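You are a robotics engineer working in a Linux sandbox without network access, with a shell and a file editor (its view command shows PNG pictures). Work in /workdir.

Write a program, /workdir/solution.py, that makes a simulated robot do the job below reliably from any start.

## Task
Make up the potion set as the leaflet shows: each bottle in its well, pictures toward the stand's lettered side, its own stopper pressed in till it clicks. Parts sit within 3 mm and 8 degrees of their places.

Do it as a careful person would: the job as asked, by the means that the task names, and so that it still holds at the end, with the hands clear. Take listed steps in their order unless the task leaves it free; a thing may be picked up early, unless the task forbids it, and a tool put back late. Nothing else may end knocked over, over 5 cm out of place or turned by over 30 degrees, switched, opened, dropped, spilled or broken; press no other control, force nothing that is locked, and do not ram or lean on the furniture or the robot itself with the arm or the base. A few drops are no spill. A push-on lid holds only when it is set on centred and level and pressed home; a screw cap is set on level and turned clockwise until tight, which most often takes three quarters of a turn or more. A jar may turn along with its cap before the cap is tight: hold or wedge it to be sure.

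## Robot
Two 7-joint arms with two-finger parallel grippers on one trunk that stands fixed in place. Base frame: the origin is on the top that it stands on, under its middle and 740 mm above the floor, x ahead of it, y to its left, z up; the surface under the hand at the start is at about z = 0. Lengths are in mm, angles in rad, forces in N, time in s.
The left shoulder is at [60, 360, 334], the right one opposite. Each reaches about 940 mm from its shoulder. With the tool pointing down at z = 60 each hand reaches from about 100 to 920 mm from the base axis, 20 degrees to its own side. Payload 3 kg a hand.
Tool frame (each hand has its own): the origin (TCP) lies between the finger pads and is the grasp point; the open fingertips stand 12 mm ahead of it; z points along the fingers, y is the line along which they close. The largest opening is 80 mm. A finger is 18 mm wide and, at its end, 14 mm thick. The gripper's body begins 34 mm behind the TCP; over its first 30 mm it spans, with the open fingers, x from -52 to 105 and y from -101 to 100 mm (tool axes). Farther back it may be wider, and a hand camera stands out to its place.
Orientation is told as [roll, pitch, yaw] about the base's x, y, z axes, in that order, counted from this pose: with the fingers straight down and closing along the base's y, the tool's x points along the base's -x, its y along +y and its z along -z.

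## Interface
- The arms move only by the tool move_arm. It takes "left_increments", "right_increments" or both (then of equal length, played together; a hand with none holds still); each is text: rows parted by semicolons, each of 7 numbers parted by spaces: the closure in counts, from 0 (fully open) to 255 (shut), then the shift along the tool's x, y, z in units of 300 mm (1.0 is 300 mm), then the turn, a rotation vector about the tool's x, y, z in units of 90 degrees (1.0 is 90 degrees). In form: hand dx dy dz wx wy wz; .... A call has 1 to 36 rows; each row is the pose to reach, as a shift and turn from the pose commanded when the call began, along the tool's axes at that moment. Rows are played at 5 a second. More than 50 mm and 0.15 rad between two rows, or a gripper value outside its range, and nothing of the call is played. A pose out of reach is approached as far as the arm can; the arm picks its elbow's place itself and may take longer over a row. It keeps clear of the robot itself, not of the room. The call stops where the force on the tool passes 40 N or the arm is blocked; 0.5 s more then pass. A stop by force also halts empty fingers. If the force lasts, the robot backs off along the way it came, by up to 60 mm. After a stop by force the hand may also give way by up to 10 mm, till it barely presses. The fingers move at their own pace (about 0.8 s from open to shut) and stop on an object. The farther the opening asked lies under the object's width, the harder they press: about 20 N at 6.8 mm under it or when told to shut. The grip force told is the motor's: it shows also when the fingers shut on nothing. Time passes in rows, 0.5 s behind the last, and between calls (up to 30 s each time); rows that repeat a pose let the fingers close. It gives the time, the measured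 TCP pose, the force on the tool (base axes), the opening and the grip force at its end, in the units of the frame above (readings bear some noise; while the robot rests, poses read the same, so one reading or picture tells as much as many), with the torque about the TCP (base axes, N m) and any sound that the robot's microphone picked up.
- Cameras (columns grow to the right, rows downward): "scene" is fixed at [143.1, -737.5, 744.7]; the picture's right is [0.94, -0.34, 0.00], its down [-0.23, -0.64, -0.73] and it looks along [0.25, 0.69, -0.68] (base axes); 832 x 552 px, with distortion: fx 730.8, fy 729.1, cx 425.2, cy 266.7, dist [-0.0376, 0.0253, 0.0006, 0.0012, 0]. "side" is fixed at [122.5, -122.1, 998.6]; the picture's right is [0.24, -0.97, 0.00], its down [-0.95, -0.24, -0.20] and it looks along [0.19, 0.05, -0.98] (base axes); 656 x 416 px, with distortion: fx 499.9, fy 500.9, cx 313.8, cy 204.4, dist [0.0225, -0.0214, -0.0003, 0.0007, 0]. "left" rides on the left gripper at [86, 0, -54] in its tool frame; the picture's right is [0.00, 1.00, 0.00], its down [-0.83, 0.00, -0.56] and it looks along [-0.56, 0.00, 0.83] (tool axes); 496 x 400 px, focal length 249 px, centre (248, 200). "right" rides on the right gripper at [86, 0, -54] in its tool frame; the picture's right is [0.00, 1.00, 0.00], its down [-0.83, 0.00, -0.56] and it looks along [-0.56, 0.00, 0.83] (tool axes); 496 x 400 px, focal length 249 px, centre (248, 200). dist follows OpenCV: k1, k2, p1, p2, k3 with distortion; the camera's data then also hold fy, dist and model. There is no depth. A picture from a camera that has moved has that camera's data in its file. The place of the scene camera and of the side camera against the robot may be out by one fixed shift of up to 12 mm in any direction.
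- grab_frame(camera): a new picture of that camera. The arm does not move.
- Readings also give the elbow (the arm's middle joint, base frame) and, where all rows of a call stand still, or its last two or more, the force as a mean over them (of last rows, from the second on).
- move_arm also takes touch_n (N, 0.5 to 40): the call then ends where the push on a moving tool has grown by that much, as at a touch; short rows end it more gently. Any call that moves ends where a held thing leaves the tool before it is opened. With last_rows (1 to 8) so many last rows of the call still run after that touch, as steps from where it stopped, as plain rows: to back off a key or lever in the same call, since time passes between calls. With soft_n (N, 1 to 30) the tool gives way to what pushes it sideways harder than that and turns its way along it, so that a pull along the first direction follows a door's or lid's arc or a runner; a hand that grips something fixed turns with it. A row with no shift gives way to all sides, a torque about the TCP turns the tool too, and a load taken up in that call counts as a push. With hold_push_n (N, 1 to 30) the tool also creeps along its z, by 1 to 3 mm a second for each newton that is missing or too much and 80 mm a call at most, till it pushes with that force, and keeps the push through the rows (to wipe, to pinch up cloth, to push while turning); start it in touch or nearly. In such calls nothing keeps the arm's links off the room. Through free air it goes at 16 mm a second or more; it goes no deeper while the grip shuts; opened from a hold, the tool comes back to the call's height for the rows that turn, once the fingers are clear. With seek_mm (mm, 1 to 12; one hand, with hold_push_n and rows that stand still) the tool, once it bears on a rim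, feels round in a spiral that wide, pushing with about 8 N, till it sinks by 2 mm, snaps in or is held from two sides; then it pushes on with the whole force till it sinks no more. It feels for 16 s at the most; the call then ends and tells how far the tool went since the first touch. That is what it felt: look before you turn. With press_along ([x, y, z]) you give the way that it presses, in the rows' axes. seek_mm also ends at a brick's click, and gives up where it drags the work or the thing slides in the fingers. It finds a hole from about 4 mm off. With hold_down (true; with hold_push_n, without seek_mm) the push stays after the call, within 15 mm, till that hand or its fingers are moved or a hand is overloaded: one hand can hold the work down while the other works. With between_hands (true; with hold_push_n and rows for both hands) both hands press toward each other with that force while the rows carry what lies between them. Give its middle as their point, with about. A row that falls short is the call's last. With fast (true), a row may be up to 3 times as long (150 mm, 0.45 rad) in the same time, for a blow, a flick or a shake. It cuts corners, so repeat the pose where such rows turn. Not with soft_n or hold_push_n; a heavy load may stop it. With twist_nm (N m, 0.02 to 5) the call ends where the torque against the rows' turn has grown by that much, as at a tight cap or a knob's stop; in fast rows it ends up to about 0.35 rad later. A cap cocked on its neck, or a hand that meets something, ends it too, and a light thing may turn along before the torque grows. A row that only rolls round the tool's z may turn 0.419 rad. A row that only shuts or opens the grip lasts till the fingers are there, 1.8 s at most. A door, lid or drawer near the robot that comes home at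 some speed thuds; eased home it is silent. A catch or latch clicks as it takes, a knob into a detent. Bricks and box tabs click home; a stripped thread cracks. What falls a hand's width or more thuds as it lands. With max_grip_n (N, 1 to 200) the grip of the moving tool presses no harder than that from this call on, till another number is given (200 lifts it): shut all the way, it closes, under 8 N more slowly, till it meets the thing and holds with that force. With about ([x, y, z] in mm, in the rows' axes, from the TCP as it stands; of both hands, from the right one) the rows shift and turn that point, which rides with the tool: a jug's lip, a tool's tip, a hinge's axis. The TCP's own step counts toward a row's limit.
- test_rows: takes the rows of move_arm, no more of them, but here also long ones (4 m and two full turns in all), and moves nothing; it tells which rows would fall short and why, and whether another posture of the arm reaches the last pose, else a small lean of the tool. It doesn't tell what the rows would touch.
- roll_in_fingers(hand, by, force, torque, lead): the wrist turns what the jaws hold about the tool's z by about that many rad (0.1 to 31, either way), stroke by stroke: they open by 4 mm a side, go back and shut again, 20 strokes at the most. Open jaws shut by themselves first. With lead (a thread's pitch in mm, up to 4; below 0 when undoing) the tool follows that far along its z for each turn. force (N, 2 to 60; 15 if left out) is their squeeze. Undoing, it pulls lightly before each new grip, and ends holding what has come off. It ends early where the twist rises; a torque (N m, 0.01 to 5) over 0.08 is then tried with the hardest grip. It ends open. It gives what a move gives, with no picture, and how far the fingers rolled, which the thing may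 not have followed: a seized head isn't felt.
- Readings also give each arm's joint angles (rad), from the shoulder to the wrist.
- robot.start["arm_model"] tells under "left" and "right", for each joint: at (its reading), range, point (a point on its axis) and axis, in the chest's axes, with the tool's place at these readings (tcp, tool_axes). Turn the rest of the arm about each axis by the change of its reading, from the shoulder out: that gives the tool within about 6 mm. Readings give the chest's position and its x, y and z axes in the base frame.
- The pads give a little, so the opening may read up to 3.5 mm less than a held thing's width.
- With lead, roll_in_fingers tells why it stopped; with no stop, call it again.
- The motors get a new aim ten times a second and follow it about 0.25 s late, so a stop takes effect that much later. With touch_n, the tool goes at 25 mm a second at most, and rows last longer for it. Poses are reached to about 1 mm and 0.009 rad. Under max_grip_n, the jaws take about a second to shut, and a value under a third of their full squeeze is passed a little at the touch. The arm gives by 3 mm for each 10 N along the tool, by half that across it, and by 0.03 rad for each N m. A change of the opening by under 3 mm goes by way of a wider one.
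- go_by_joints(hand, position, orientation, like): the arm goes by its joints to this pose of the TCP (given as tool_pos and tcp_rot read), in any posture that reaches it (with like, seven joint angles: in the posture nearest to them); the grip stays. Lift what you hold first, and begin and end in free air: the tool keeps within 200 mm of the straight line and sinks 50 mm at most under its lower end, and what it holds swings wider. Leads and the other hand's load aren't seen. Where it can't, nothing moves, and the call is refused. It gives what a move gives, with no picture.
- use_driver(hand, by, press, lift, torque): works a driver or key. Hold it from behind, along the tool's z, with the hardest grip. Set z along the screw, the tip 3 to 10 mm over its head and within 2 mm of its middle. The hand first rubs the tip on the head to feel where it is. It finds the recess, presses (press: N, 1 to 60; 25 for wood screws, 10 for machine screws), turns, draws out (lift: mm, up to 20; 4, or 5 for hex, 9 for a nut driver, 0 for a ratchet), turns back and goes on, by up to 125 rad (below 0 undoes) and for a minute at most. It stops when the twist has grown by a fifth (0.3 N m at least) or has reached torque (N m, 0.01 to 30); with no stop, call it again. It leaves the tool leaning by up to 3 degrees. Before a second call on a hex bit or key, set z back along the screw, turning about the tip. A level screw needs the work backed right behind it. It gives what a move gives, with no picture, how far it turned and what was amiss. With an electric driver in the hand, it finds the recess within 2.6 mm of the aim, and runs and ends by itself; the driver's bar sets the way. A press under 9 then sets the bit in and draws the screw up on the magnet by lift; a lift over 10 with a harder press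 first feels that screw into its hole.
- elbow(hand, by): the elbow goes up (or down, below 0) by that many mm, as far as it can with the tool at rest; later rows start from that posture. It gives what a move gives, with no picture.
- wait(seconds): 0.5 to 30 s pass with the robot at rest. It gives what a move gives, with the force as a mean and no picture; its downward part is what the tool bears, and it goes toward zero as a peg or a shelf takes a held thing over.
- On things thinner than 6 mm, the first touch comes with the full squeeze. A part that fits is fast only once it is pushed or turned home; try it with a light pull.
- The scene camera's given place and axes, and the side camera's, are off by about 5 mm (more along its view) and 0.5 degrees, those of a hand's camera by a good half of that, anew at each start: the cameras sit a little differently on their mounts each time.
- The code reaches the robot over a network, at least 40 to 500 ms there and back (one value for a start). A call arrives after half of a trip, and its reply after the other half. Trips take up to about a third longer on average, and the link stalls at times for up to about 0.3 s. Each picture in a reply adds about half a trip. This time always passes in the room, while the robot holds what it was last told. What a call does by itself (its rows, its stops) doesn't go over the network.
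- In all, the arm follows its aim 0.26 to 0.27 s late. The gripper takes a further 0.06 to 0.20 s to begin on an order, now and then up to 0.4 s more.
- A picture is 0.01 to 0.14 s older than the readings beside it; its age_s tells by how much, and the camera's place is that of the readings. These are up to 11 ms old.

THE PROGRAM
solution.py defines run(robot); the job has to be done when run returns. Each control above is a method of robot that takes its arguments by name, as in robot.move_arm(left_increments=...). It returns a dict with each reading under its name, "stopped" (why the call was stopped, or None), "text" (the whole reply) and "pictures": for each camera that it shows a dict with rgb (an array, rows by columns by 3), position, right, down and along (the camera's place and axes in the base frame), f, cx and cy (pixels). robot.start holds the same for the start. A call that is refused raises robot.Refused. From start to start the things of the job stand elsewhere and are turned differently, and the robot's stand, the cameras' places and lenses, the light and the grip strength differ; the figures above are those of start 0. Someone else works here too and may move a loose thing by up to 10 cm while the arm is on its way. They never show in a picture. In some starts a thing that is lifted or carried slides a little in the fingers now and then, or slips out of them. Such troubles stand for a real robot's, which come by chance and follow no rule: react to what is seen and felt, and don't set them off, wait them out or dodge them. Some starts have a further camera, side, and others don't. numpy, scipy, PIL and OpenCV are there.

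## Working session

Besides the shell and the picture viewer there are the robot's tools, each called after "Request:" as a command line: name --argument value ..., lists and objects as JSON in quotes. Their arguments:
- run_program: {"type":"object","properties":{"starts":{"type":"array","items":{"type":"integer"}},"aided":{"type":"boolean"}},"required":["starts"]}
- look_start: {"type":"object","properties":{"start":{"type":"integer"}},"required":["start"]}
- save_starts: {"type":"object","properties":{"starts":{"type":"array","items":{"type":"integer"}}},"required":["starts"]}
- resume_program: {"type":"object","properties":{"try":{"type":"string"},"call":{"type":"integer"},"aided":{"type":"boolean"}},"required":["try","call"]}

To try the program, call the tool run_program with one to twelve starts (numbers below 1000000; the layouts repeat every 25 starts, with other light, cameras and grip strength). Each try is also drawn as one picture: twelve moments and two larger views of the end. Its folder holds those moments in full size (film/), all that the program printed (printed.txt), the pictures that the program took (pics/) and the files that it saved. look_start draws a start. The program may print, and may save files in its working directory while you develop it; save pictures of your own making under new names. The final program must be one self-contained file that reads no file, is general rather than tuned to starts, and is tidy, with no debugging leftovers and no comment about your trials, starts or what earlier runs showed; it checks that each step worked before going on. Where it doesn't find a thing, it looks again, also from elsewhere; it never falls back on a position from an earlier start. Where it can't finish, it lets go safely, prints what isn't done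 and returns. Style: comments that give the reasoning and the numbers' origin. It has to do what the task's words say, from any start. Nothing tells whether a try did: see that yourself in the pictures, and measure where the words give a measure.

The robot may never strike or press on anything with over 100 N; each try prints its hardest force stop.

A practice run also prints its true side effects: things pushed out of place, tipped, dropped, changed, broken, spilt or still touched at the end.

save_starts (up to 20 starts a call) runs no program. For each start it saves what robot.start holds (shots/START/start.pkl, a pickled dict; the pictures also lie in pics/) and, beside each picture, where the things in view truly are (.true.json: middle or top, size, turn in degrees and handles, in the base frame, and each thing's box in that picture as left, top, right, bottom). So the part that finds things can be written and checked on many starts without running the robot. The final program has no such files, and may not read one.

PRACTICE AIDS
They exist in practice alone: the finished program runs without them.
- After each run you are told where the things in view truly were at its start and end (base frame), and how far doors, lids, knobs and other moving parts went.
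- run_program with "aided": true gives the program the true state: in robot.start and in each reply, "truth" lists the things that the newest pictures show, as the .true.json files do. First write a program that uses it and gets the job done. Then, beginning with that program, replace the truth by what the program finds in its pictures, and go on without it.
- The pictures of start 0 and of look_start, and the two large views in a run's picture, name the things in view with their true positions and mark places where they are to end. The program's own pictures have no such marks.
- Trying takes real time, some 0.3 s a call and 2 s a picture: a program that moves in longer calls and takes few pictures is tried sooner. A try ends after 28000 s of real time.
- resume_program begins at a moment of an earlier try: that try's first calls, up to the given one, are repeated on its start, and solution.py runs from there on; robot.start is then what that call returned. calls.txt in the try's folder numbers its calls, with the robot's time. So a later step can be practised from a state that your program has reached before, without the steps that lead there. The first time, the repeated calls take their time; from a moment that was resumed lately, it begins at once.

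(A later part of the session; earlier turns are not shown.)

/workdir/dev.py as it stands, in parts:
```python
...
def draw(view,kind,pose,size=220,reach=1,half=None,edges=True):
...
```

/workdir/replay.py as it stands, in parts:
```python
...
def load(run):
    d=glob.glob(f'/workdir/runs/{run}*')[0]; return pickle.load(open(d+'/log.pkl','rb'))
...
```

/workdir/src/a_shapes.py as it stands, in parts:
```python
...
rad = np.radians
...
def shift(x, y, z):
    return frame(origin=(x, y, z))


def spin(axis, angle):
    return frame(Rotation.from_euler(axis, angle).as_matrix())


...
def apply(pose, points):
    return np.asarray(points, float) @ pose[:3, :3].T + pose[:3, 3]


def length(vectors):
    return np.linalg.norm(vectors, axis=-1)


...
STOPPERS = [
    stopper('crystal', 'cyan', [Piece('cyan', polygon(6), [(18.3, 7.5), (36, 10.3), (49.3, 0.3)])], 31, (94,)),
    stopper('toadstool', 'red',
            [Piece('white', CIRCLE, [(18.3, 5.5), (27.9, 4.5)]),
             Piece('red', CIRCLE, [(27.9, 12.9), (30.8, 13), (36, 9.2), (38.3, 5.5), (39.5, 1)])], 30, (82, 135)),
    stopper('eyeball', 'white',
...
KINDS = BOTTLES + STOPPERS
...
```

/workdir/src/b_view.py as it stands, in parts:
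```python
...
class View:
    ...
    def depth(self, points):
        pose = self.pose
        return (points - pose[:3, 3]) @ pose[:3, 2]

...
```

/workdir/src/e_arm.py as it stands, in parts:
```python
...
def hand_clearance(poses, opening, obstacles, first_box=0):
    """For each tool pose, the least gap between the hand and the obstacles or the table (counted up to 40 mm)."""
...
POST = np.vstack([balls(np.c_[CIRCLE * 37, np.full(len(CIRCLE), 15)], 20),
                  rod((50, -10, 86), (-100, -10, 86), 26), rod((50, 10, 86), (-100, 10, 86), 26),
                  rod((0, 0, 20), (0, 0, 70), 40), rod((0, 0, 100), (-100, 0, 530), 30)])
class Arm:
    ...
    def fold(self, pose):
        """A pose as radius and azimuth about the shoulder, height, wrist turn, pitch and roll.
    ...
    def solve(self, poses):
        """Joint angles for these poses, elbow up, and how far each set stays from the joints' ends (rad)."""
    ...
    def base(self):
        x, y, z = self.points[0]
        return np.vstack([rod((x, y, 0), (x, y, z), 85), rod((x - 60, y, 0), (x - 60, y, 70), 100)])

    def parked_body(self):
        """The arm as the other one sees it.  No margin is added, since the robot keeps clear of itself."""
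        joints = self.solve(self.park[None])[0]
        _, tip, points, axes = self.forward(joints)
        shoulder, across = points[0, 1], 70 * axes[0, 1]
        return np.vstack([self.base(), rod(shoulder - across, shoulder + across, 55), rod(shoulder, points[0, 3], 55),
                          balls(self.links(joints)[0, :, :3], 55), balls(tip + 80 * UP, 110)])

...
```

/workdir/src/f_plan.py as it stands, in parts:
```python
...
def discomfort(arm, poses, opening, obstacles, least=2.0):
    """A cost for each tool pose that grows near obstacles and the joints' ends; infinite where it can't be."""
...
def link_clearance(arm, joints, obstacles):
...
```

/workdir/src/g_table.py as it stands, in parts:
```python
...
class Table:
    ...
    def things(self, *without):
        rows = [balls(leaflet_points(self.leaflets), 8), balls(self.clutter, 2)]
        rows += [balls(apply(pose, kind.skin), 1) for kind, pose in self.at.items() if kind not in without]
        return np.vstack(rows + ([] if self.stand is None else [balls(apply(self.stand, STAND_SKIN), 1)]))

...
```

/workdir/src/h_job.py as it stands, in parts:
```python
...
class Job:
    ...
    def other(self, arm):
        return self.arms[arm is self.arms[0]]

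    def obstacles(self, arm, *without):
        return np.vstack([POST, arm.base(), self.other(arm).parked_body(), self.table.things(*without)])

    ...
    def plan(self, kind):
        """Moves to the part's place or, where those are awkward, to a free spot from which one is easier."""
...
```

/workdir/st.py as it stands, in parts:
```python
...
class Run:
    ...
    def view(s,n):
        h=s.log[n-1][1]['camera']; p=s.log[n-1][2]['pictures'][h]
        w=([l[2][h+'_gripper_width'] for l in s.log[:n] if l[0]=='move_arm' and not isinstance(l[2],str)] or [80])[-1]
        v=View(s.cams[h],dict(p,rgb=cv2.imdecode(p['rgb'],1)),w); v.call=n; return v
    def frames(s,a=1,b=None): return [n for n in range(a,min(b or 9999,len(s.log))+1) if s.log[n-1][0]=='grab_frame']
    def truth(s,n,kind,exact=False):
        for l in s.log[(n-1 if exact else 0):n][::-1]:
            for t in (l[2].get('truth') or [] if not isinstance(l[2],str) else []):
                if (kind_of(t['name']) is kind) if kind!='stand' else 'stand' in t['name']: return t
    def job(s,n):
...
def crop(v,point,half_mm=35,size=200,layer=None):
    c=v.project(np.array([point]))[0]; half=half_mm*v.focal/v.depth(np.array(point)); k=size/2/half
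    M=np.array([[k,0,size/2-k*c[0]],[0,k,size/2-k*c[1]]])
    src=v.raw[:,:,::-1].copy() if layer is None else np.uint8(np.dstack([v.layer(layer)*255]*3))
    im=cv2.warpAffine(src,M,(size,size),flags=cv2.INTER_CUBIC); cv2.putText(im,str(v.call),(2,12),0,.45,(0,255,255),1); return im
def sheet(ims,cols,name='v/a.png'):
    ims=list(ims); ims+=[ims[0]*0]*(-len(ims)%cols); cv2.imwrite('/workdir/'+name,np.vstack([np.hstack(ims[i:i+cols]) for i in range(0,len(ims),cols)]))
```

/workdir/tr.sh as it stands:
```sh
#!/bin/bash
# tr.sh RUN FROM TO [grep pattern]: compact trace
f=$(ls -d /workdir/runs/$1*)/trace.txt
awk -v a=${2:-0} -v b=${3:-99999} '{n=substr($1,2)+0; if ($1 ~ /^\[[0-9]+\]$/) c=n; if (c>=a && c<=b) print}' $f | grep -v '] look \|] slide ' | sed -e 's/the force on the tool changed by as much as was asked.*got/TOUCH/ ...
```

View /workdir/v/a.png

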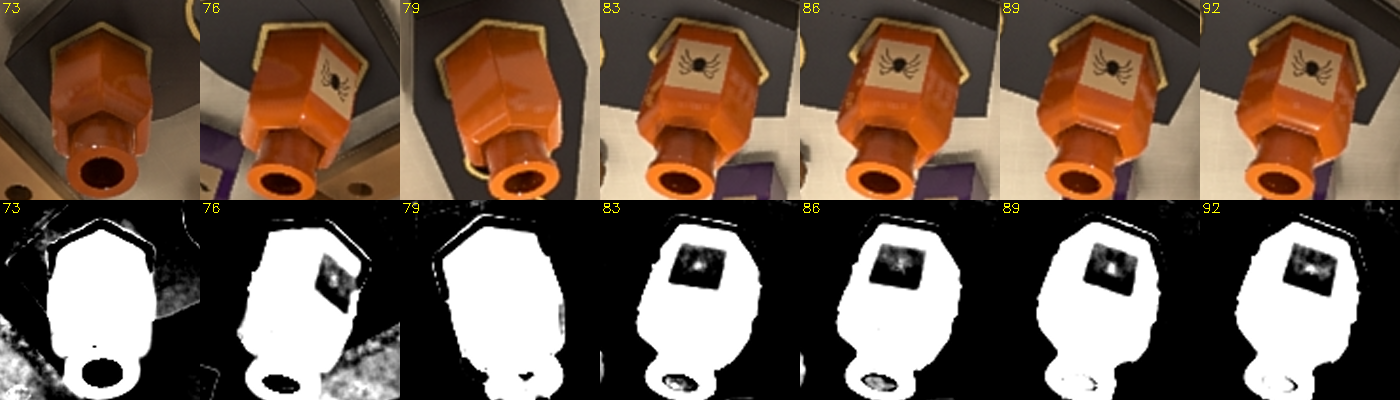

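```bash
cd /workdir; W=250 ./tr.sh 015_start1 150 153 'move|test|SETB'; W=250 ./tr.sh 015_start1 203 206 'move|test|SETB';  W=250 ./tr.sh 015_start1 379 382 'move|test|SETB'; W=150 ./tr.sh 015_start1 440 469 'label_e|fit_part|TOUCH|SETB|inspect' | tail -18; W=150 ./tr.sh 015_start1 640 650 'fit_|SETB|approach|likeness' | head -12; W=150 ./tr.sh 015_start2 0 999 'SETB|bring|crystal' | head -20; python3 - <<'E'
exec(open('/workdir/st.py').read())
r=Run('015_start1')
for n in (153,206,321,382):
    print(n,r.log[n-1][2]['stopped'],[l for l in r.log[n-1][2]['text'].split('\n') if 'reach' in l or 'joint ang' in l and 'left' in l])
fr=r.frames(448,469)[-6:]
ims=[]
for L in (None,'tint green'):
    ims+=[crop(r.view(n),[241,-304,38],layer=L) for n in fr]
ims+=[crop(r.view(n),[340,-355,20],60) for n in r.frames(645,648)]
sheet(ims,7)
E
```

```text
[150] test left hand would fall short: row 9, 10, 11 (row 9: joint 1 at its end (1 is at the shoulder); short by 42.0 mm and 0.035 rad; no clear posture reaches the last pose from here; it does with the tool turned by [-0.262, 0.052, 0.0] rad about t
[151] test left hand would fall short: row 9, 10, 11 (row 9: the arm would meet the other arm; short by 59.0 mm and 0.052 rad; no clear posture reaches the last pose from here; it does with the tool turned by [-0.262, 0.052, 0.0] rad about the base a
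[153] move left 24 {} t 278.8 [244.2, -154.0, 199.1] [-0.002, -0.341, -1.538] F [-0.7, 1.0, -0.2] w 79.5 0.0 ['left hand out of reach, approached as far as the arm can: row 21 (row 21: the arm would meet the other arm; short by 31.0 mm and 0.017 rad)
[153] SETBACK the left arm stopped: out of reach
[203] test left hand would fall short: row 9, 10, 11 (row 9: the arm would meet the other arm; short by 51.0 mm and 0.035 rad; no clear posture reaches the last pose from here; it does with the tool turned by [-0.157, 0.209, -0.07] rad about the base
[204] test left hand would fall short: row 9, 10, 11 (row 9: the arm would meet the other arm; short by 62.0 mm and 0.052 rad; no clear posture reaches the last pose from here; it does with the tool turned by [-0.157, 0.209, -0.07] rad about the base
[206] move left 24 {} t 351.8 [246.1, -155.1, 200.1] [-0.003, -0.337, -1.543] F [-0.8, -0.3, 0.6] w 79.5 0.1 ['left hand out of reach, approached as far as the arm can: row 21 (row 21: joint 1 at its end (1 is at the shoulder); short by 31.0 mm and 0
[206] SETBACK the left arm stopped: out of reach
[379] move left 2 {} t 635.9 [320.3, -159.3, 44.9] [0.0, 0.0, -0.972] F [0.5, -0.2, 0.4] w 31.5 19.6 
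[380] move left 3 {} t 637.1 [320.5, -158.8, 64.2] [0.0, 0.0, -0.972] F [0.5, 0.1, 0.0] w 31.5 19.8 
[382] move left 28 {} t 643.1 [241.8, -302.9, 83.9] [-0.002, 0.004, -3.075] F [-0.2, -0.2, -1.3] w 31.6 19.0 ['left hand out of reach, approached as far as the arm can: row 26 (row 26: the arm would meet the other arm; short by 3.0 mm and 0.017 rad)'
[382] SETBACK the left arm stopped: out of reach
[440] fit_part round bottle HELD [-0.23 0.18 44.57] yaw 30.0 tilt 178.9 support 0.80
[442] move left 16 T t 737.2 [241.3, -304.1, 48.7] [-0.004, 0.0, -3.096] F [0.0, -0.8, 0.1] w 31.5 20.2 ["stopped in row 15 (left hand): TOUCH"]
[444] >> inspect round bottle
[445] fit_part round bottle [ 241.2 -303.97 3.98] yaw -27.3 tilt 0.5 support 0.64
[445] fit_part round bottle [ 242.15 -304.55 4. ] yaw -27.3 tilt 0.0 support 0.72
[445] label_evidence round bottle best 0 ev 0.00 seen 0.00 
[452] fit_part round bottle [ 241.46 -303.86 4. ] yaw -27.3 tilt 0.0 support 0.65
[452] label_evidence round bottle best 0 ev 0.00 seen 0.00 
[455] fit_part round bottle [ 241.32 -304.25 4. ] yaw -27.3 tilt 0.0 support 0.73
[455] label_evidence round bottle best 8 ev 0.00 seen 0.03 
[460] fit_part round bottle [ 240.58 -303.85 4. ] yaw -27.3 tilt 0.0 support 0.86
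[460] label_evidence round bottle best 9 ev 0.01 seen 0.06 
[463] fit_part round bottle [ 240.66 -304.65 4. ] yaw -27.3 tilt 0.0 support 0.69
[463] label_evidence round bottle best 10 ev 0.01 seen 0.06 
[466] fit_part round bottle [ 240.35 -304.62 4. ] yaw -27.3 tilt 0.0 support 0.74
[466] label_evidence round bottle best 10 ev 0.01 seen 0.05 
[469] fit_part round bottle [ 241.55 -304.25 4. ] yaw -27.3 tilt 0.0 support 0.84
[469] SETBACK the round bottle's picture is not to be seen
[640] fit_part square bottle [312.94 -40.61 -0. ] yaw 151.2 tilt 0.0 support 0.75
[646] fit_part square bottle HELD [-0.37 -0.02 45.15] yaw -0.2 tilt 179.3 support 0.80
[646] fit_stand 1 views [ 265.63 -317.14 0. ] yaw -27.3 tilt 0.0 agree 16 share 1.00
[648] fit_part square bottle HELD [-0.34 -0.01 45.28] yaw -0.1 tilt 179.5 support 0.80
[648] fit_stand 1 views [ 265.63 -317.14 0. ] yaw -27.3 tilt 0.0 agree 0 share 0.00
[648] SETBACK the stand is not where it was
[50] search_part crystal stopper [ 269.85 -293.46 11.37] yaw 68.1 tilt 93.2 score 0.61
[50] == bring six-sided bottle (state saved)
[66] SETBACK the stand is not where it was
[101] search_part crystal stopper [ 270.38 -292.25 12.64] yaw 71.0 tilt 94.1 score 0.59
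[101] == bring six-sided bottle (state saved)
[133] == bring round bottle (state saved)
[178] == bring oval bottle (state saved)
[215] == bring square bottle (state saved)
[237] SETBACK the stand is not where it was
[272] search_part crystal stopper [ 270.42 -292.53 12.41] yaw 69.1 tilt 93.7 score 0.56
[272] == bring square bottle (state saved)
[304] == bring crystal stopper (state saved)
[304] >> find crystal stopper
[310] fit_part crystal stopper [ 269.88 -293.32 11.4 ] yaw 72.2 tilt 93.1 support 0.75
[310] fit_part crystal stopper [ 269.64 -293.21 11.45] yaw 69.1 tilt 93.1 support 0.73
[310] fit_part crystal stopper [ 270.15 -293.39 11.56] yaw 74.0 tilt 93.3 support 0.73
[310] fit_part crystal stopper [ 256.16 -308.87 -0. ] yaw -4.3 tilt 0.0 support 0.17
[310] fit_part crystal stopper [ 289.21 -321.93 -0. ] yaw -2.3 tilt 0.0 support 0.12
[310] search_part crystal stopper [ 269.88 -293.32 11.4 ] yaw 72.2 tilt 93.1 score 0.67
[314] search_part crystal stopper [ 269.84 -293.28 11.38] yaw 67.9 tilt 93.0 score 0.71
153 None ['left_joint angles: [0.133, 0.213, 1.047, 2.443, -0.199, 0.279, -0.215]', 'left hand out of reach, approached as far as the arm can: row 21 (row 21: the arm would meet the other arm; short by 31.0 mm and 0.017 rad)']
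206 None ['left_joint angles: [2.857, -1.229, -1.58, 2.311, -1.485, 1.037, 0.517]', 'left hand out of reach, approached as far as the arm can: row 21 (row 21: joint 1 at its end (1 is at the shoulder); short by 31.0 mm and 0.017 rad)']
321 None ['left_joint angles: [0.169, 0.206, 1.012, 2.447, -0.183, 0.278, -0.232]', 'left hand out of reach, approached as far as the arm can: row 21 (row 21: the arm would meet the other arm; short by 31.0 mm and 0.017 rad)']
382 None ['left_joint angles: [0.597, 1.025, 0.899, 1.576, -0.918, 1.009, -1.293]', 'left hand out of reach, approached as far as the arm can: row 26 (row 26: the arm would meet the other arm; short by 3.0 mm and 0.017 rad)']
```

View /workdir/v/a.png

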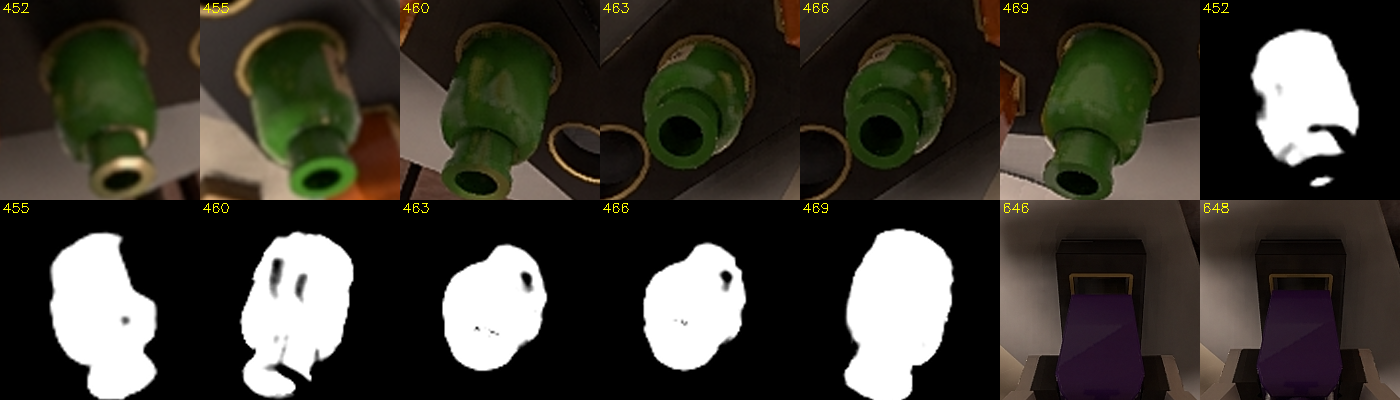

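```bash
cd /workdir; cat > moved.py <<'E'
import sys,pickle,glob,numpy as np
for run in sys.argv[1:]:
  for d in sorted(glob.glob(f'/workdir/runs/{run}*')):
    st,L=pickle.load(open(d+'/log.pkl','rb')); last={}; print(d.split('/')[-1])
    for n,(name,kw,rep) in enumerate(L,1):
        if isinstance(rep,str): continue
        if rep.get('heard') and rep['heard']!='snap': print('  ',n,'heard',rep['heard'])
        for t in rep.get('truth') or []:
            c=np.array(t['centre']); k=t['name']
            if k=='leaflet': continue
            hs=[(np.linalg.norm(np.array(rep[h+'_tool_pos'])-c),rep[h+'_grip_force']) for h in('left','right') if h+'_tool_pos' in rep]
            held=any(a<60 and f>5 for a,f in hs)
            if k in last and not held and not last[k][2] and (np.linalg.norm(c-last[k][0])>3 or abs(t.get('tilt',0)-last[k][3])>5):
                print('  ',k,'calls',last[k][1],n,last[k][0],'->',c,'yaw',t['yaw'],'tilt',t.get('tilt'),'hand',round(min(hs)[0]) if hs else '')
            last[k]=(c,n,held,t.get('tilt',0))
E
python3 moved.py 015; W=170 ./tr.sh 015_start3 0 999 'bring|SETB' | tr '\n' ';' | sed 's/(state saved)//g; s/== //g'
```

```text
015_start1
015_start2
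015_start3
   potion stand calls 202 203 [ 420. -169.   10.] -> [ 417. -179.   10.] yaw -8.0 tilt 0 hand 87
[50] bring six-sided bottle ;[92] SETBACK the six-sided bottle's picture is not to be seen;[119] bring six-sided bottle ;[140] SETBACK the six-sided bottle's picture is not to be seen;[170] bring six-sided bottle ;[225] SETBACK the six-sided bottle's picture is not to be seen;[253] bring six-sided bottle ;[317] SETBACK the six-sided bottle's picture is not to be seen;[345] bring six-sided bottle ;[368] SETBACK the six-sided bottle's picture is not to be seen;[395] bring round bottle ;[430] bring oval bottle ;[457] bring square bottle ;[490] bring toadstool stopper ;[512] bring eyeball stopper ;[534] bring pumpkin stopper ;
```

```bash
cd /workdir; W=190 ./tr.sh 015_start3 171 204 'move|approach|>>|belief|stand' | cut -c1-190 | tail -32; python3 - <<'E'
exec(open('/workdir/st.py').read())
r=Run('015_start3')
for n in range(180,206): print(n, r.truth(n,'stand',True) and (r.truth(n,'stand',True)['centre'],r.truth(n,'stand',True)['yaw']), end=' ')
E
```

```text
[172] move left 26 {} t 289.1 [385.1, -206.1, 143.2] [-0.004, -0.364, -2.704] F [0.4, 0.0, 0.6] w 79.9 0.1 
[175] move left 25 {} t 296.0 [277.7, -206.0, 142.7] [-0.003, -0.37, -0.435] F [0.1, 0.1, 0.2] w 79.9 0.0 
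[178] move left 13 {} t 301.1 [363.8, -104.5, 143.1] [-0.002, -0.37, -0.867] F [-0.2, -0.1, 1.1] w 79.9 0.1 
[181] move left 35 {} t 310.3 [281.9, -207.2, 142.4] [0.0, -0.373, 1.74] F [0.0, -0.7, -0.9] w 79.9 0.0 
[184] move left 27 {} t 320.6 [335.6, -156.7, 99.2] [-0.002, -0.004, -2.208] F [-0.4, 0.1, 0.1] w 41.9 0.1 
[184] approach six-sided bottle left cost 0.7 final True width 32 height 41 lean 0 goal [ 334.67 -163.58 4. ] yaw -3.0 tilt 0.0
[184] >> take six-sided bottle 
[186] move left 3 T t 322.1 [341.0, -154.7, 92.6] [0.007, -0.003, -2.059] F [-0.4, 0.3, -0.1] w 41.9 0.0 
[188] move left 9 T t 324.8 [340.8, -154.6, 59.9] [-0.007, -0.004, -2.089] F [0.2, 0.1, -0.7] w 41.9 0.0 
[190] move left 4 T t 326.5 [338.7, -158.4, 44.7] [-0.002, 0.004, -1.942] F [-0.3, -0.5, 0.8] w 41.9 0.0 
[192] move left 2 {} t 328.0 [338.6, -158.3, 44.7] [0.0, 0.004, -1.944] F [0.3, 0.3, -0.2] w 33.4 24.0 
[193] move left 3 {} t 329.2 [339.2, -158.4, 65.4] [-0.002, 0.004, -1.944] F [-0.2, 0.1, -0.4] w 33.4 24.5 
[193] >> place six-sided bottle 
[195] move left 5 {} t 330.9 [335.7, -160.4, 78.1] [0.005, -0.002, -2.147] F [1.0, 0.4, -1.0] w 33.4 24.0 
[195] >> insert six-sided bottle 
[196] in_hand belief [-3.72 0. 44.81] yaw 60.0 tilt 180.0 TRUE-belief mid(base) [-1.28 -2.56 3.54] {'yaw': -14.0, 'tilt': 0}
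[196] fit_stand 1 views [ 419.35 -168.52 0. ] yaw -2.8 tilt 0.0 agree 73 share 1.00
[197] move left 2 T t 332.2 [338.2, -161.5, 73.6] [0.005, -0.002, -2.147] F [-0.1, 0.3, 0.1] w 33.4 23.4 
[198] in_hand belief [-3.72 0. 44.81] yaw 60.0 tilt 180.0 TRUE-belief mid(base) [-1.66 -1.99 4.06] {'yaw': -14.0, 'tilt': 0}
[198] fit_stand 1 views [ 419.36 -168.86 0. ] yaw -2.9 tilt 0.0 agree 69 share 0.99
[199] move left 1 T t 333.4 [338.2, -160.8, 69.5] [-0.005, 0.005, -2.147] F [0.2, -1.0, -1.6] w 33.4 24.2 
[200] in_hand belief [-3.72 0. 44.81] yaw 60.0 tilt 180.0 TRUE-belief mid(base) [-1.84 -2.03 4.06] {'yaw': -14.0, 'tilt': 0}
[200] fit_stand 1 views [ 419.36 -168.67 0. ] yaw -2.8 tilt 0.0 agree 62 share 0.94
[201] move left 1 T t 334.5 [338.0, -161.6, 67.5] [-0.003, -0.004, -2.138] F [-0.2, -1.5, 0.0] w 33.4 24.2 
[202] move left 16 T t 336.5 [338.9, -161.7, 60.7] [-0.003, -0.004, -2.138] F [0.9, 0.7, 1.0] w 33.4 24.1 ["stopped in row 7 (left hand): TOUCH"]
[203] move left 2 {'hold_push_n': 10, 'seek_mm': 3, 'press_along': [0.003999989333341866, 0.002999971500070024, 0.9999875000500413]} t 350.5 [338.4, -162.6, 44.6] [0.002, -0.004, -2.119] F [
[204] move left 1 T t 351.4 [338.4, -162.7, 44.6] [0.002, -0.004, -2.119] F [-0.8, 1.6, 2.4] w 33.2 24.1 
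180 ([419.0, -168.0, 10.0], -3.0) 181 ([419.0, -168.0, 10.0], -3.0) 182 ([419.0, -168.0, 10.0], -3.0) 183 ([419.0, -168.0, 10.0], -3.0) 184 ([419.0, -168.0, 10.0], -3.0) 185 ([419.0, -168.0, 10.0], -3.0) 186 ([419.0, -168.0, 10.0], -3.0) 187 ([419.0, -168.0, 10.0], -3.0) 188 ([419.0, -168.0, 10.0], -3.0) 189 ([419.0, -168.0, 10.0], -3.0) 190 ([419.0, -168.0, 10.0], -3.0) 191 ([419.0, -168.0, 10.0], -3.0) 192 ([420.0, -169.0, 10.0], -3.0) 193 ([420.0, -169.0, 10.0], -3.0) 194 ([420.0, -169.0, 10.0], -3.0) 195 ([420.0, -169.0, 10.0], -3.0) 196 ([420.0, -169.0, 10.0], -3.0) 197 ([420.0, -169.0, 10.0], -3.0) 198 ([420.0, -169.0, 10.0], -3.0) 199 ([420.0, -169.0, 10.0], -3.0) 200 ([420.0, -169.0, 10.0], -3.0) 201 ([420.0, -169.0, 10.0], -3.0) 202 ([420.0, -169.0, 10.0], -3.0) 203 ([417.0, -179.0, 10.0], -8.0) 204 ([417.0, -179.0, 10.0], -8.0) 205 ([417.0, -179.0, 10.0], -8.0) 
```

```bash
cd /workdir; W=260 ./tr.sh 015_start2 314 345 'test|SETB|move|survey' | head -12; cat > t21.py <<'E'
exec(open('st.py').read())
r=Run('015_start2'); job=r.job(304); k=STOPPERS[0]; tb=job.table
t=time.time(); P=job.plan(k); print(len(P),time.time()-t,[(m.arm.side,round(m.cost,1),m.final) for m in P[:6]])
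G=job.grasps[k]; T=tb.at[k]@np.array([g.tool for g in G]); w=31
ok=(T[:,2,2]<-.25)&(np.abs(T[:,2,1])<.2); print(ok.sum())
for a in job.arms:
    o=job.other(a); j,sp=a.solve(T[ok])
    parts={'post':POST,'base':a.base(),'other':o.parked_body(),'things':tb.things(k),'none':np.array([[9999,0,0,1.]])}
    print(a.side,'reach',(sp>.06).sum(),{n:(int((hand_clearance(T[ok],w,O)>2).sum()),int((link_clearance(a,j,O)>2).sum())) for n,O in parts.items()})
    c=discomfort(a,T,w,job.obstacles(a,k))
    for i in np.flatnonzero(np.isfinite(c))[:12]: print('   ',round(c[i],1),'lean in part',round(np.degrees(np.arcsin(G[i].tool[2,0]))),'toolz',G[i].tool[:3,2],a.fold(T[i]))
O=tb.things(k); d=length(O[:,:2]-tb.at[k][:2,3]); print(O[np.argsort(d)[:400:40]])
sheet([r.view(n).raw[:,:,::-1] for n in r.frames(305,318)[:3]],3)
E
timeout 500 python3 t21.py
```

```text
[316] move left 36 {} t 665.0 [363.9, 57.4, 225.6] [-0.001, -0.058, -0.981] F [0.1, -0.5, -0.2] w 39.7 0.0 
[317] move left 16 {} t 669.1 [246.3, -257.2, 111.4] [0.002, -0.366, -2.533] F [0.2, -0.1, -0.1] w 39.7 0.0 
[318] SETBACK there is no way to take the crystal stopper
[319] move left 2 {} t 681.7 [246.1, -257.3, 130.4] [0.0, -0.365, -2.532] F [0.3, -0.8, 0.6] w 39.7 0.1 
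[319] >> survey
[321] move left 24 {} t 688.1 [386.4, 269.1, 324.5] [-0.007, 0.0, 0.0] F [-0.2, 1.0, -0.4] w 79.6 0.1 
[324] move left 9 {} t 692.2 [387.0, 70.5, 325.2] [0.004, 0.002, 0.004] F [0.4, -0.2, -0.1] w 79.6 0.0 
[327] move left 8 {} t 696.0 [300.2, 30.1, 247.2] [0.003, 0.599, -0.004] F [0.0, 0.0, -0.4] w 79.6 0.2 
[330] move left 9 {} t 700.1 [300.6, 230.3, 246.1] [0.0, 0.603, 0.004] F [0.8, 0.2, 0.4] w 79.6 0.0 
[333] move left 13 {} t 705.0 [379.2, 410.2, 369.6] [0.004, -0.001, -1.203] F [-0.4, 0.0, -0.1] w 79.6 0.1 
[335] move right 9 {} t 708.3 [386.2, -329.2, 325.6] [-0.002, 0.003, 0.0] F [0.5, -0.4, 0.5] w 79.3 0.1 
[338] move right 8 {} t 712.1 [386.0, -130.1, 327.3] [0.0, 0.0, -0.002] F [0.6, 0.2, 0.1] w 79.3 0.0 
0 9.10733151435852 []
40
left reach 10 {'post': (22, 40), 'base': (22, 40), 'other': (16, 20), 'things': (20, 40), 'none': (22, 40)}
    0.3 lean in part -70 toolz [0.94 0.   0.34] [694.98  -1.27  19.18  -0.65  -0.28   0.  ]
    0.3 lean in part -80 toolz [0.98 0.   0.17] [696.06  -1.27  19.45  -0.65  -0.11   0.  ]
    0.5 lean in part -90 toolz [ 1.  0. -0.] [697.17  -1.27  19.48  -0.65   0.07   0.  ]
    2.3 lean in part -80 toolz [ 0.98  0.   -0.17] [698.27  -1.27  19.27  -0.65   0.24   0.  ]
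    2.1 lean in part -70 toolz [0.94 0.   0.34] [695.87  -1.27  15.34  -0.65  -0.28   0.  ]
    0.7 lean in part -80 toolz [0.98 0.   0.17] [696.41  -1.27  15.48  -0.65  -0.11   0.  ]
    1.4 lean in part -90 toolz [ 1.  0. -0.] [696.97  -1.27  15.49  -0.65   0.07   0.  ]
    2.6 lean in part -80 toolz [ 0.98  0.   -0.17] [697.51  -1.27  15.39  -0.65   0.24   0.  ]
right reach 5 {'post': (22, 32), 'base': (16, 4), 'other': (22, 32), 'things': (20, 32), 'none': (22, 32)}
    4.9 lean in part 70 toolz [ 0.94 -0.    0.34] [213.27   0.26  15.34   0.96   0.28  -0.  ]
[[ 270.   -265.     12.      2.  ]
 [ 255.   -235.     12.      2.  ]
 [ 319.44 -352.62   16.4     1.  ]
 [ 320.34 -357.99   32.31    1.  ]
 [ 326.89 -357.4    18.31    1.  ]
 [ 359.93 -287.76   19.      1.  ]
 [ 335.01 -361.93   32.31    1.  ]
 [ 275.   -185.     12.      2.  ]
 [ 377.55 -255.06   53.      1.  ]
 [ 371.62 -225.51   19.      1.  ]]
```

View /workdir/v/a.png

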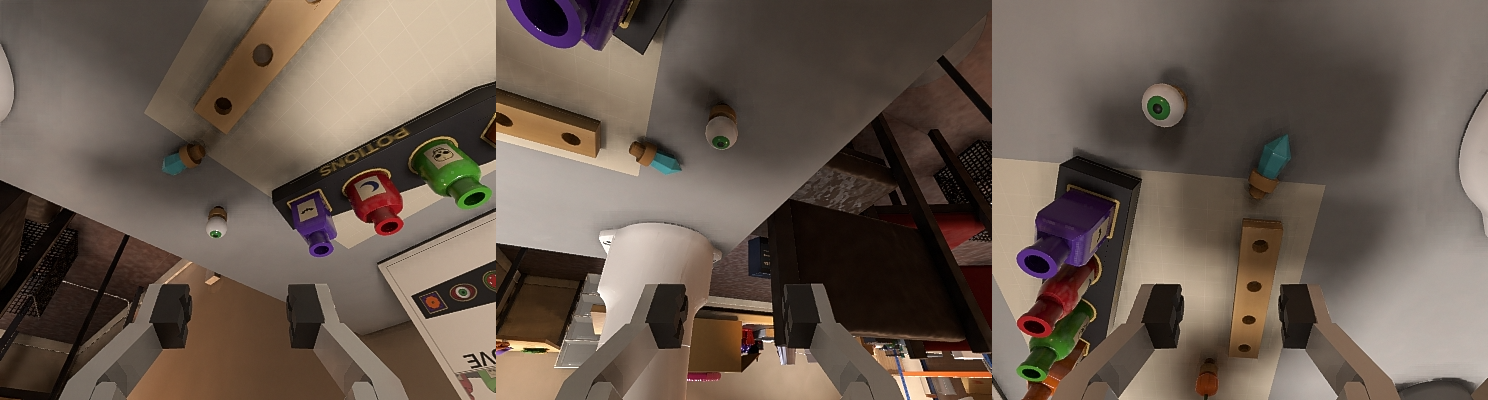

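```bash
cd /workdir; cat > inhand.sh <<'E'
#!/bin/bash
for d in /workdir/runs/$1*; do echo ${d##*/}; grep -E 'HELD|in_hand|>> (insert|set_down)' $d/trace.txt | awk '/>> /{k=2;next} k>0{printf "%s ", $0; k--; if(k==0) print ""}' | sed -e 's/fit_part //; s/ bottle HELD//; s/ stopper HELD//; s/\] in_hand belief/]/; s/TRUE-belief mid(base)/T-b/; s/yaw [-0-9.]* //g; s/  */ /g; s/support/s/; s/.yaw.: [-0-9.]*, .tilt.://' ; done
E
chmod +x inhand.sh; ./inhand.sh 015; python3 - <<'E'
import pickle,glob
for d in sorted(glob.glob('/workdir/runs/*/calls.txt')):
    import os; f=os.path.dirname(d)+'/log.pkl'
    if os.path.exists(f):
        b=open(f,'rb').read(); print(d.split('/')[-2], b.count(b'left the tool'), b.count(b'thud'), end='; ')
E
```

```text
015_start1
[77] six-sided [21.77 0.69 67.15] tilt 161.1 s 0.74 [77] [23.78 0. 65.67] tilt 160.0 T-b [-1.01 -0.01 -0.41] { 1} 
[362] round [20.32 0.21 39.91] tilt 149.6 s 0.73 [362] [19.9 -0. 39.75] tilt 150.0 T-b [0.73 0.07 0.19] { 0} 
[385] round [-0.16 0.03 45.17] tilt 179.8 s 0.86 [385] [ 0.05 0. 44.85] tilt 180.0 T-b [ 0.84 0.44 -0.52] { 0} 
[436] round [-0.28 0.13 44.68] tilt 179.1 s 0.84 [436] [ 0.08 0. 44.58] tilt 180.0 T-b [ 0.59 0.29 -0.49] { 0} 
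[610] oval [ 7.8 -0.13 43.61] tilt 168.0 s 0.79 [610] [ 7.23 0. 43.94] tilt 170.0 T-b [-0.02 0.33 -0.01] { 0} 
[646] square [-0.37 -0.02 45.15] tilt 179.3 s 0.80 [646] [ 0.37 0. 45.17] tilt 180.0 T-b [ 0.68 0.35 -0.25] { 0} 
[652] square [ 0. -0.06 45.38] tilt 179.9 s 0.91 [652] [ 0.37 0. 45.17] tilt 180.0 T-b [ 0.31 0. -0.11] { 0} 
[701] square [-0.12 0.03 45.16] tilt 179.7 s 0.78 [701] [-0.02 0. 44.95] tilt 180.0 T-b [0.16 0.23 0.18] { 0} 
[707] square [-0.05 0.03 45.19] tilt 179.5 s 0.92 [707] [-0.02 0. 44.95] tilt 180.0 T-b [0.28 0.68 0.39] { 0} 
[756] square [-0.16 0.19 45.02] tilt 179.7 s 0.75 [756] [-0.03 0. 45. ] tilt 180.0 T-b [0.85 0.68 0.46] { 0} 
[760] square [ 0.06 0.1 45.22] tilt 179.5 s 0.94 [760] [-0.03 0. 45. ] tilt 180.0 T-b [0.77 0.86 0.23] { 0} 
[809] square [-0.73 -0.09 44.77] tilt 179.2 s 0.76 [809] [-0.4 0. 45.1] tilt 180.0 T-b [0.01 0.54 0.38] { 0} 
[815] square [-0.53 -0.03 45.14] tilt 180.0 s 0.89 [815] [-0.4 0. 45.1] tilt 180.0 T-b [0.84 0.24 0.37] { 0} 
[864] square [-0.33 0.2 45.99] tilt 179.2 s 0.73 [864] [ 0.23 0. 46.13] tilt 180.0 T-b [0.74 0.99 0.34] { 0} 
[870] square [-0.04 0.16 46.13] tilt 179.7 s 0.88 [870] [ 0.23 0. 46.13] tilt 180.0 T-b [ 0.83 0.12 -0.53] { 0} 
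[930] eyeball [-0.29 -0.12 32.25] tilt 179.1 s 0.82 [930] [ 0.03 0. 32.17] tilt 180.0 T-b [ 0.89 0.06 -0.96] { 0} 
015_start2
[64] six-sided [-0.51 0.02 44.97] tilt 179.7 s 0.93 [64] [-0.31 0. 44.88] tilt 180.0 T-b [ 0.15 0.49 -0.58] { 1} 
[69] six-sided [-0.39 0.01 44.62] tilt 179.1 s 0.96 [69] [-0.31 0. 44.88] tilt 180.0 T-b [ 1.38 -0.45 -0.32] { 1} 
[115] six-sided [-0.1 0.09 45.33] tilt 178.8 s 0.92 [115] [ 0.23 0. 44.76] tilt 180.0 T-b [ 0.3 -0.74 0.02] { 0} 
[159] round [-0.78 -0.06 45.03] tilt 179.5 s 0.72 [159] [-0.19 0. 44.42] tilt 180.0 T-b [ 0.7 -0.08 -0.29] { 0} 
[199] oval [-7.01 -0.01 43.59] tilt 170.4 s 0.82 [199] [-7.77 0. 44.17] tilt 170.0 T-b [-0.03 -0.25 -0.56] { 0} 
[235] square [ 7.29 0.24 43.77] tilt 169.5 s 0.72 [235] [ 6.83 0. 43.78] tilt 170.0 T-b [ 0.12 -0.39 0.24] { 1} 
[240] square [ 7.01 0.2 43.54] tilt 170.1 s 0.93 [240] [ 6.83 0. 43.78] tilt 170.0 T-b [-0.29 0.11 -0.57] { 0} 
[289] square [-7.54 0.05 44.03] tilt 169.5 s 0.82 [289] [-7.1 0. 44.19] tilt 170.0 T-b [ 0.47 -0.38 -0.22] { 0} 
[535] toadstool [-0.1 0.1 28.61] tilt 179.8 s 0.79 [535] [ 0.17 0. 28.58] tilt 180.0 T-b [-0.17 -0.5 -0.31] { 0} 
[559] eyeball [ 8.55 -0.07 31.11] tilt 162.3 s 0.87 [559] [ 9.3 -0. 30.79] tilt 160.0 T-b [-0.27 -0.54 0.07] { 0} 
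[583] pumpkin [-0.86 -0.12 31.31] tilt 172.4 s 0.65 [583] [-0.34 0. 30.02] tilt 180.0 T-b [ 0.4 -0.6 0.56] { 1} 
015_start3
[64] six-sided [-1. 0.36 45.71] tilt 179.7 s 0.94 [64] [-0.93 0. 45.3 ] tilt 180.0 T-b [0.56 0.08 0.3 ] { 0} 
[196] six-sided [-6.97 0.52 41.72] tilt 179.6 s 0.69 [196] [-3.72 0. 44.81] tilt 180.0 T-b [-1.28 -2.56 3.54] { 0} 
[290] six-sided [ 1.48 -0. 40.83] tilt 179.7 s 0.91 [290] [ 1.24 0. 44.27] tilt 180.0 T-b [0.39 0.65 3.65] { 0} 
[412] round [ 4.42 0.32 48.63] tilt 172.5 s 0.48 [412] [ 7.57 0. 44.86] tilt 170.0 T-b [ 0.03 0.04 -0.02] { 0} 
[445] oval [-0.37 0.28 45.33] tilt 179.7 s 0.72 [445] [-0.39 0. 45.3 ] tilt 180.0 T-b [ 0.39 -0.52 0.29] { 0} 
[472] square [-7.37 0.06 43.74] tilt 169.6 s 0.77 [472] [-7.17 0. 43.99] tilt 170.0 T-b [ 0.74 -0.5 0.01] { 0} 
[504] toadstool [10.7 0.02 32.75] tilt 159.4 s 0.84 [504] [11.12 0. 32.45] tilt 160.0 T-b [-0.67 -1.17 -0.49] { 0} 
[526] eyeball [ 3.48 -0.38 32.13] tilt 170.8 s 0.91 [526] [ 3.84 -0. 31.9 ] tilt 170.0 T-b [-0.27 -0.57 -0.67] { 1} 
[548] pumpkin [-1.24 -0.47 31.81] tilt 178.9 s 0.66 [548] [-0.13 0. 30.04] tilt 180.0 T-b [-0.28 -0.48 0.28] { 1} 
004_start0 0 0; 005_start0 0 0; 006_start0 0 0; 007_start25 0 0; 008_start1 0 0; 008_start13 0 0; 008_start15 0 0; 008_start16 0 0; 008_start18 0 0; 008_start2 0 0; 008_start21 0 0; 008_start7 0 0; 009_start0 0 0; 010_start0 0 0; 011_start25 0 0; 011_start3 0 0; 011_start9 0 0; 012_start12 0 0; 012_start9 0 0; 013_start0 0 0; 014_start0 0 0; 015_start1 0 0; 015_start2 0 0; 015_start3 0 0; 
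```

```bash
cd /workdir; grep -l -i 'left the tool\|thud' runs/*/printed.txt runs/*/trace.txt 2>/dev/null; grep -h -i 'left the tool\|thud' runs/*/printed.txt runs/*/trace.txt 2>/dev/null | cut -c1-250 | head -5; python3 - <<'E'
exec(open('/workdir/st.py').read())
r=Run('015_start3'); ims=[]
def H(x,z,tilt,yaw=0): return shift(x,0,z)@spin('y',rad(tilt))
for n,k,x,z,t in ((412,1,7.57,44.86,-170),(548,7,-.13,30.04,180)):
    v=r.view(n); kind=KINDS[k]; P=v.tool@H(x,z,t); print(P[:3,2])
    if abs(P[2,2])<.99: P=v.tool@H(x,z,-t)
    ims.append(draw(v,kind,P,420,2,half=kind.height*.75*v.focal/v.depth(apply(P,[0,0,kind.height/2]))))
    ims.append(cv2.resize(v.raw[130:400,113:383,::-1],(420,420)))
sheet(ims,4)
E
```

```text
runs/006_start0/printed.txt
go left [ 400. -290.  150.] [ 0.    0.   -1.57] err [-197.2  273.5   -1.1] [0.002 0.    0.37 ] stopped in row 1 (left hand): the held thing left the tool; the commanded pose is now the measured one [] 0.5s t 213.2 F [0.2, 0.9, -0.1] w 0.1 14.5
[-0.  0.  1.]
[0. 0. 1.]
```

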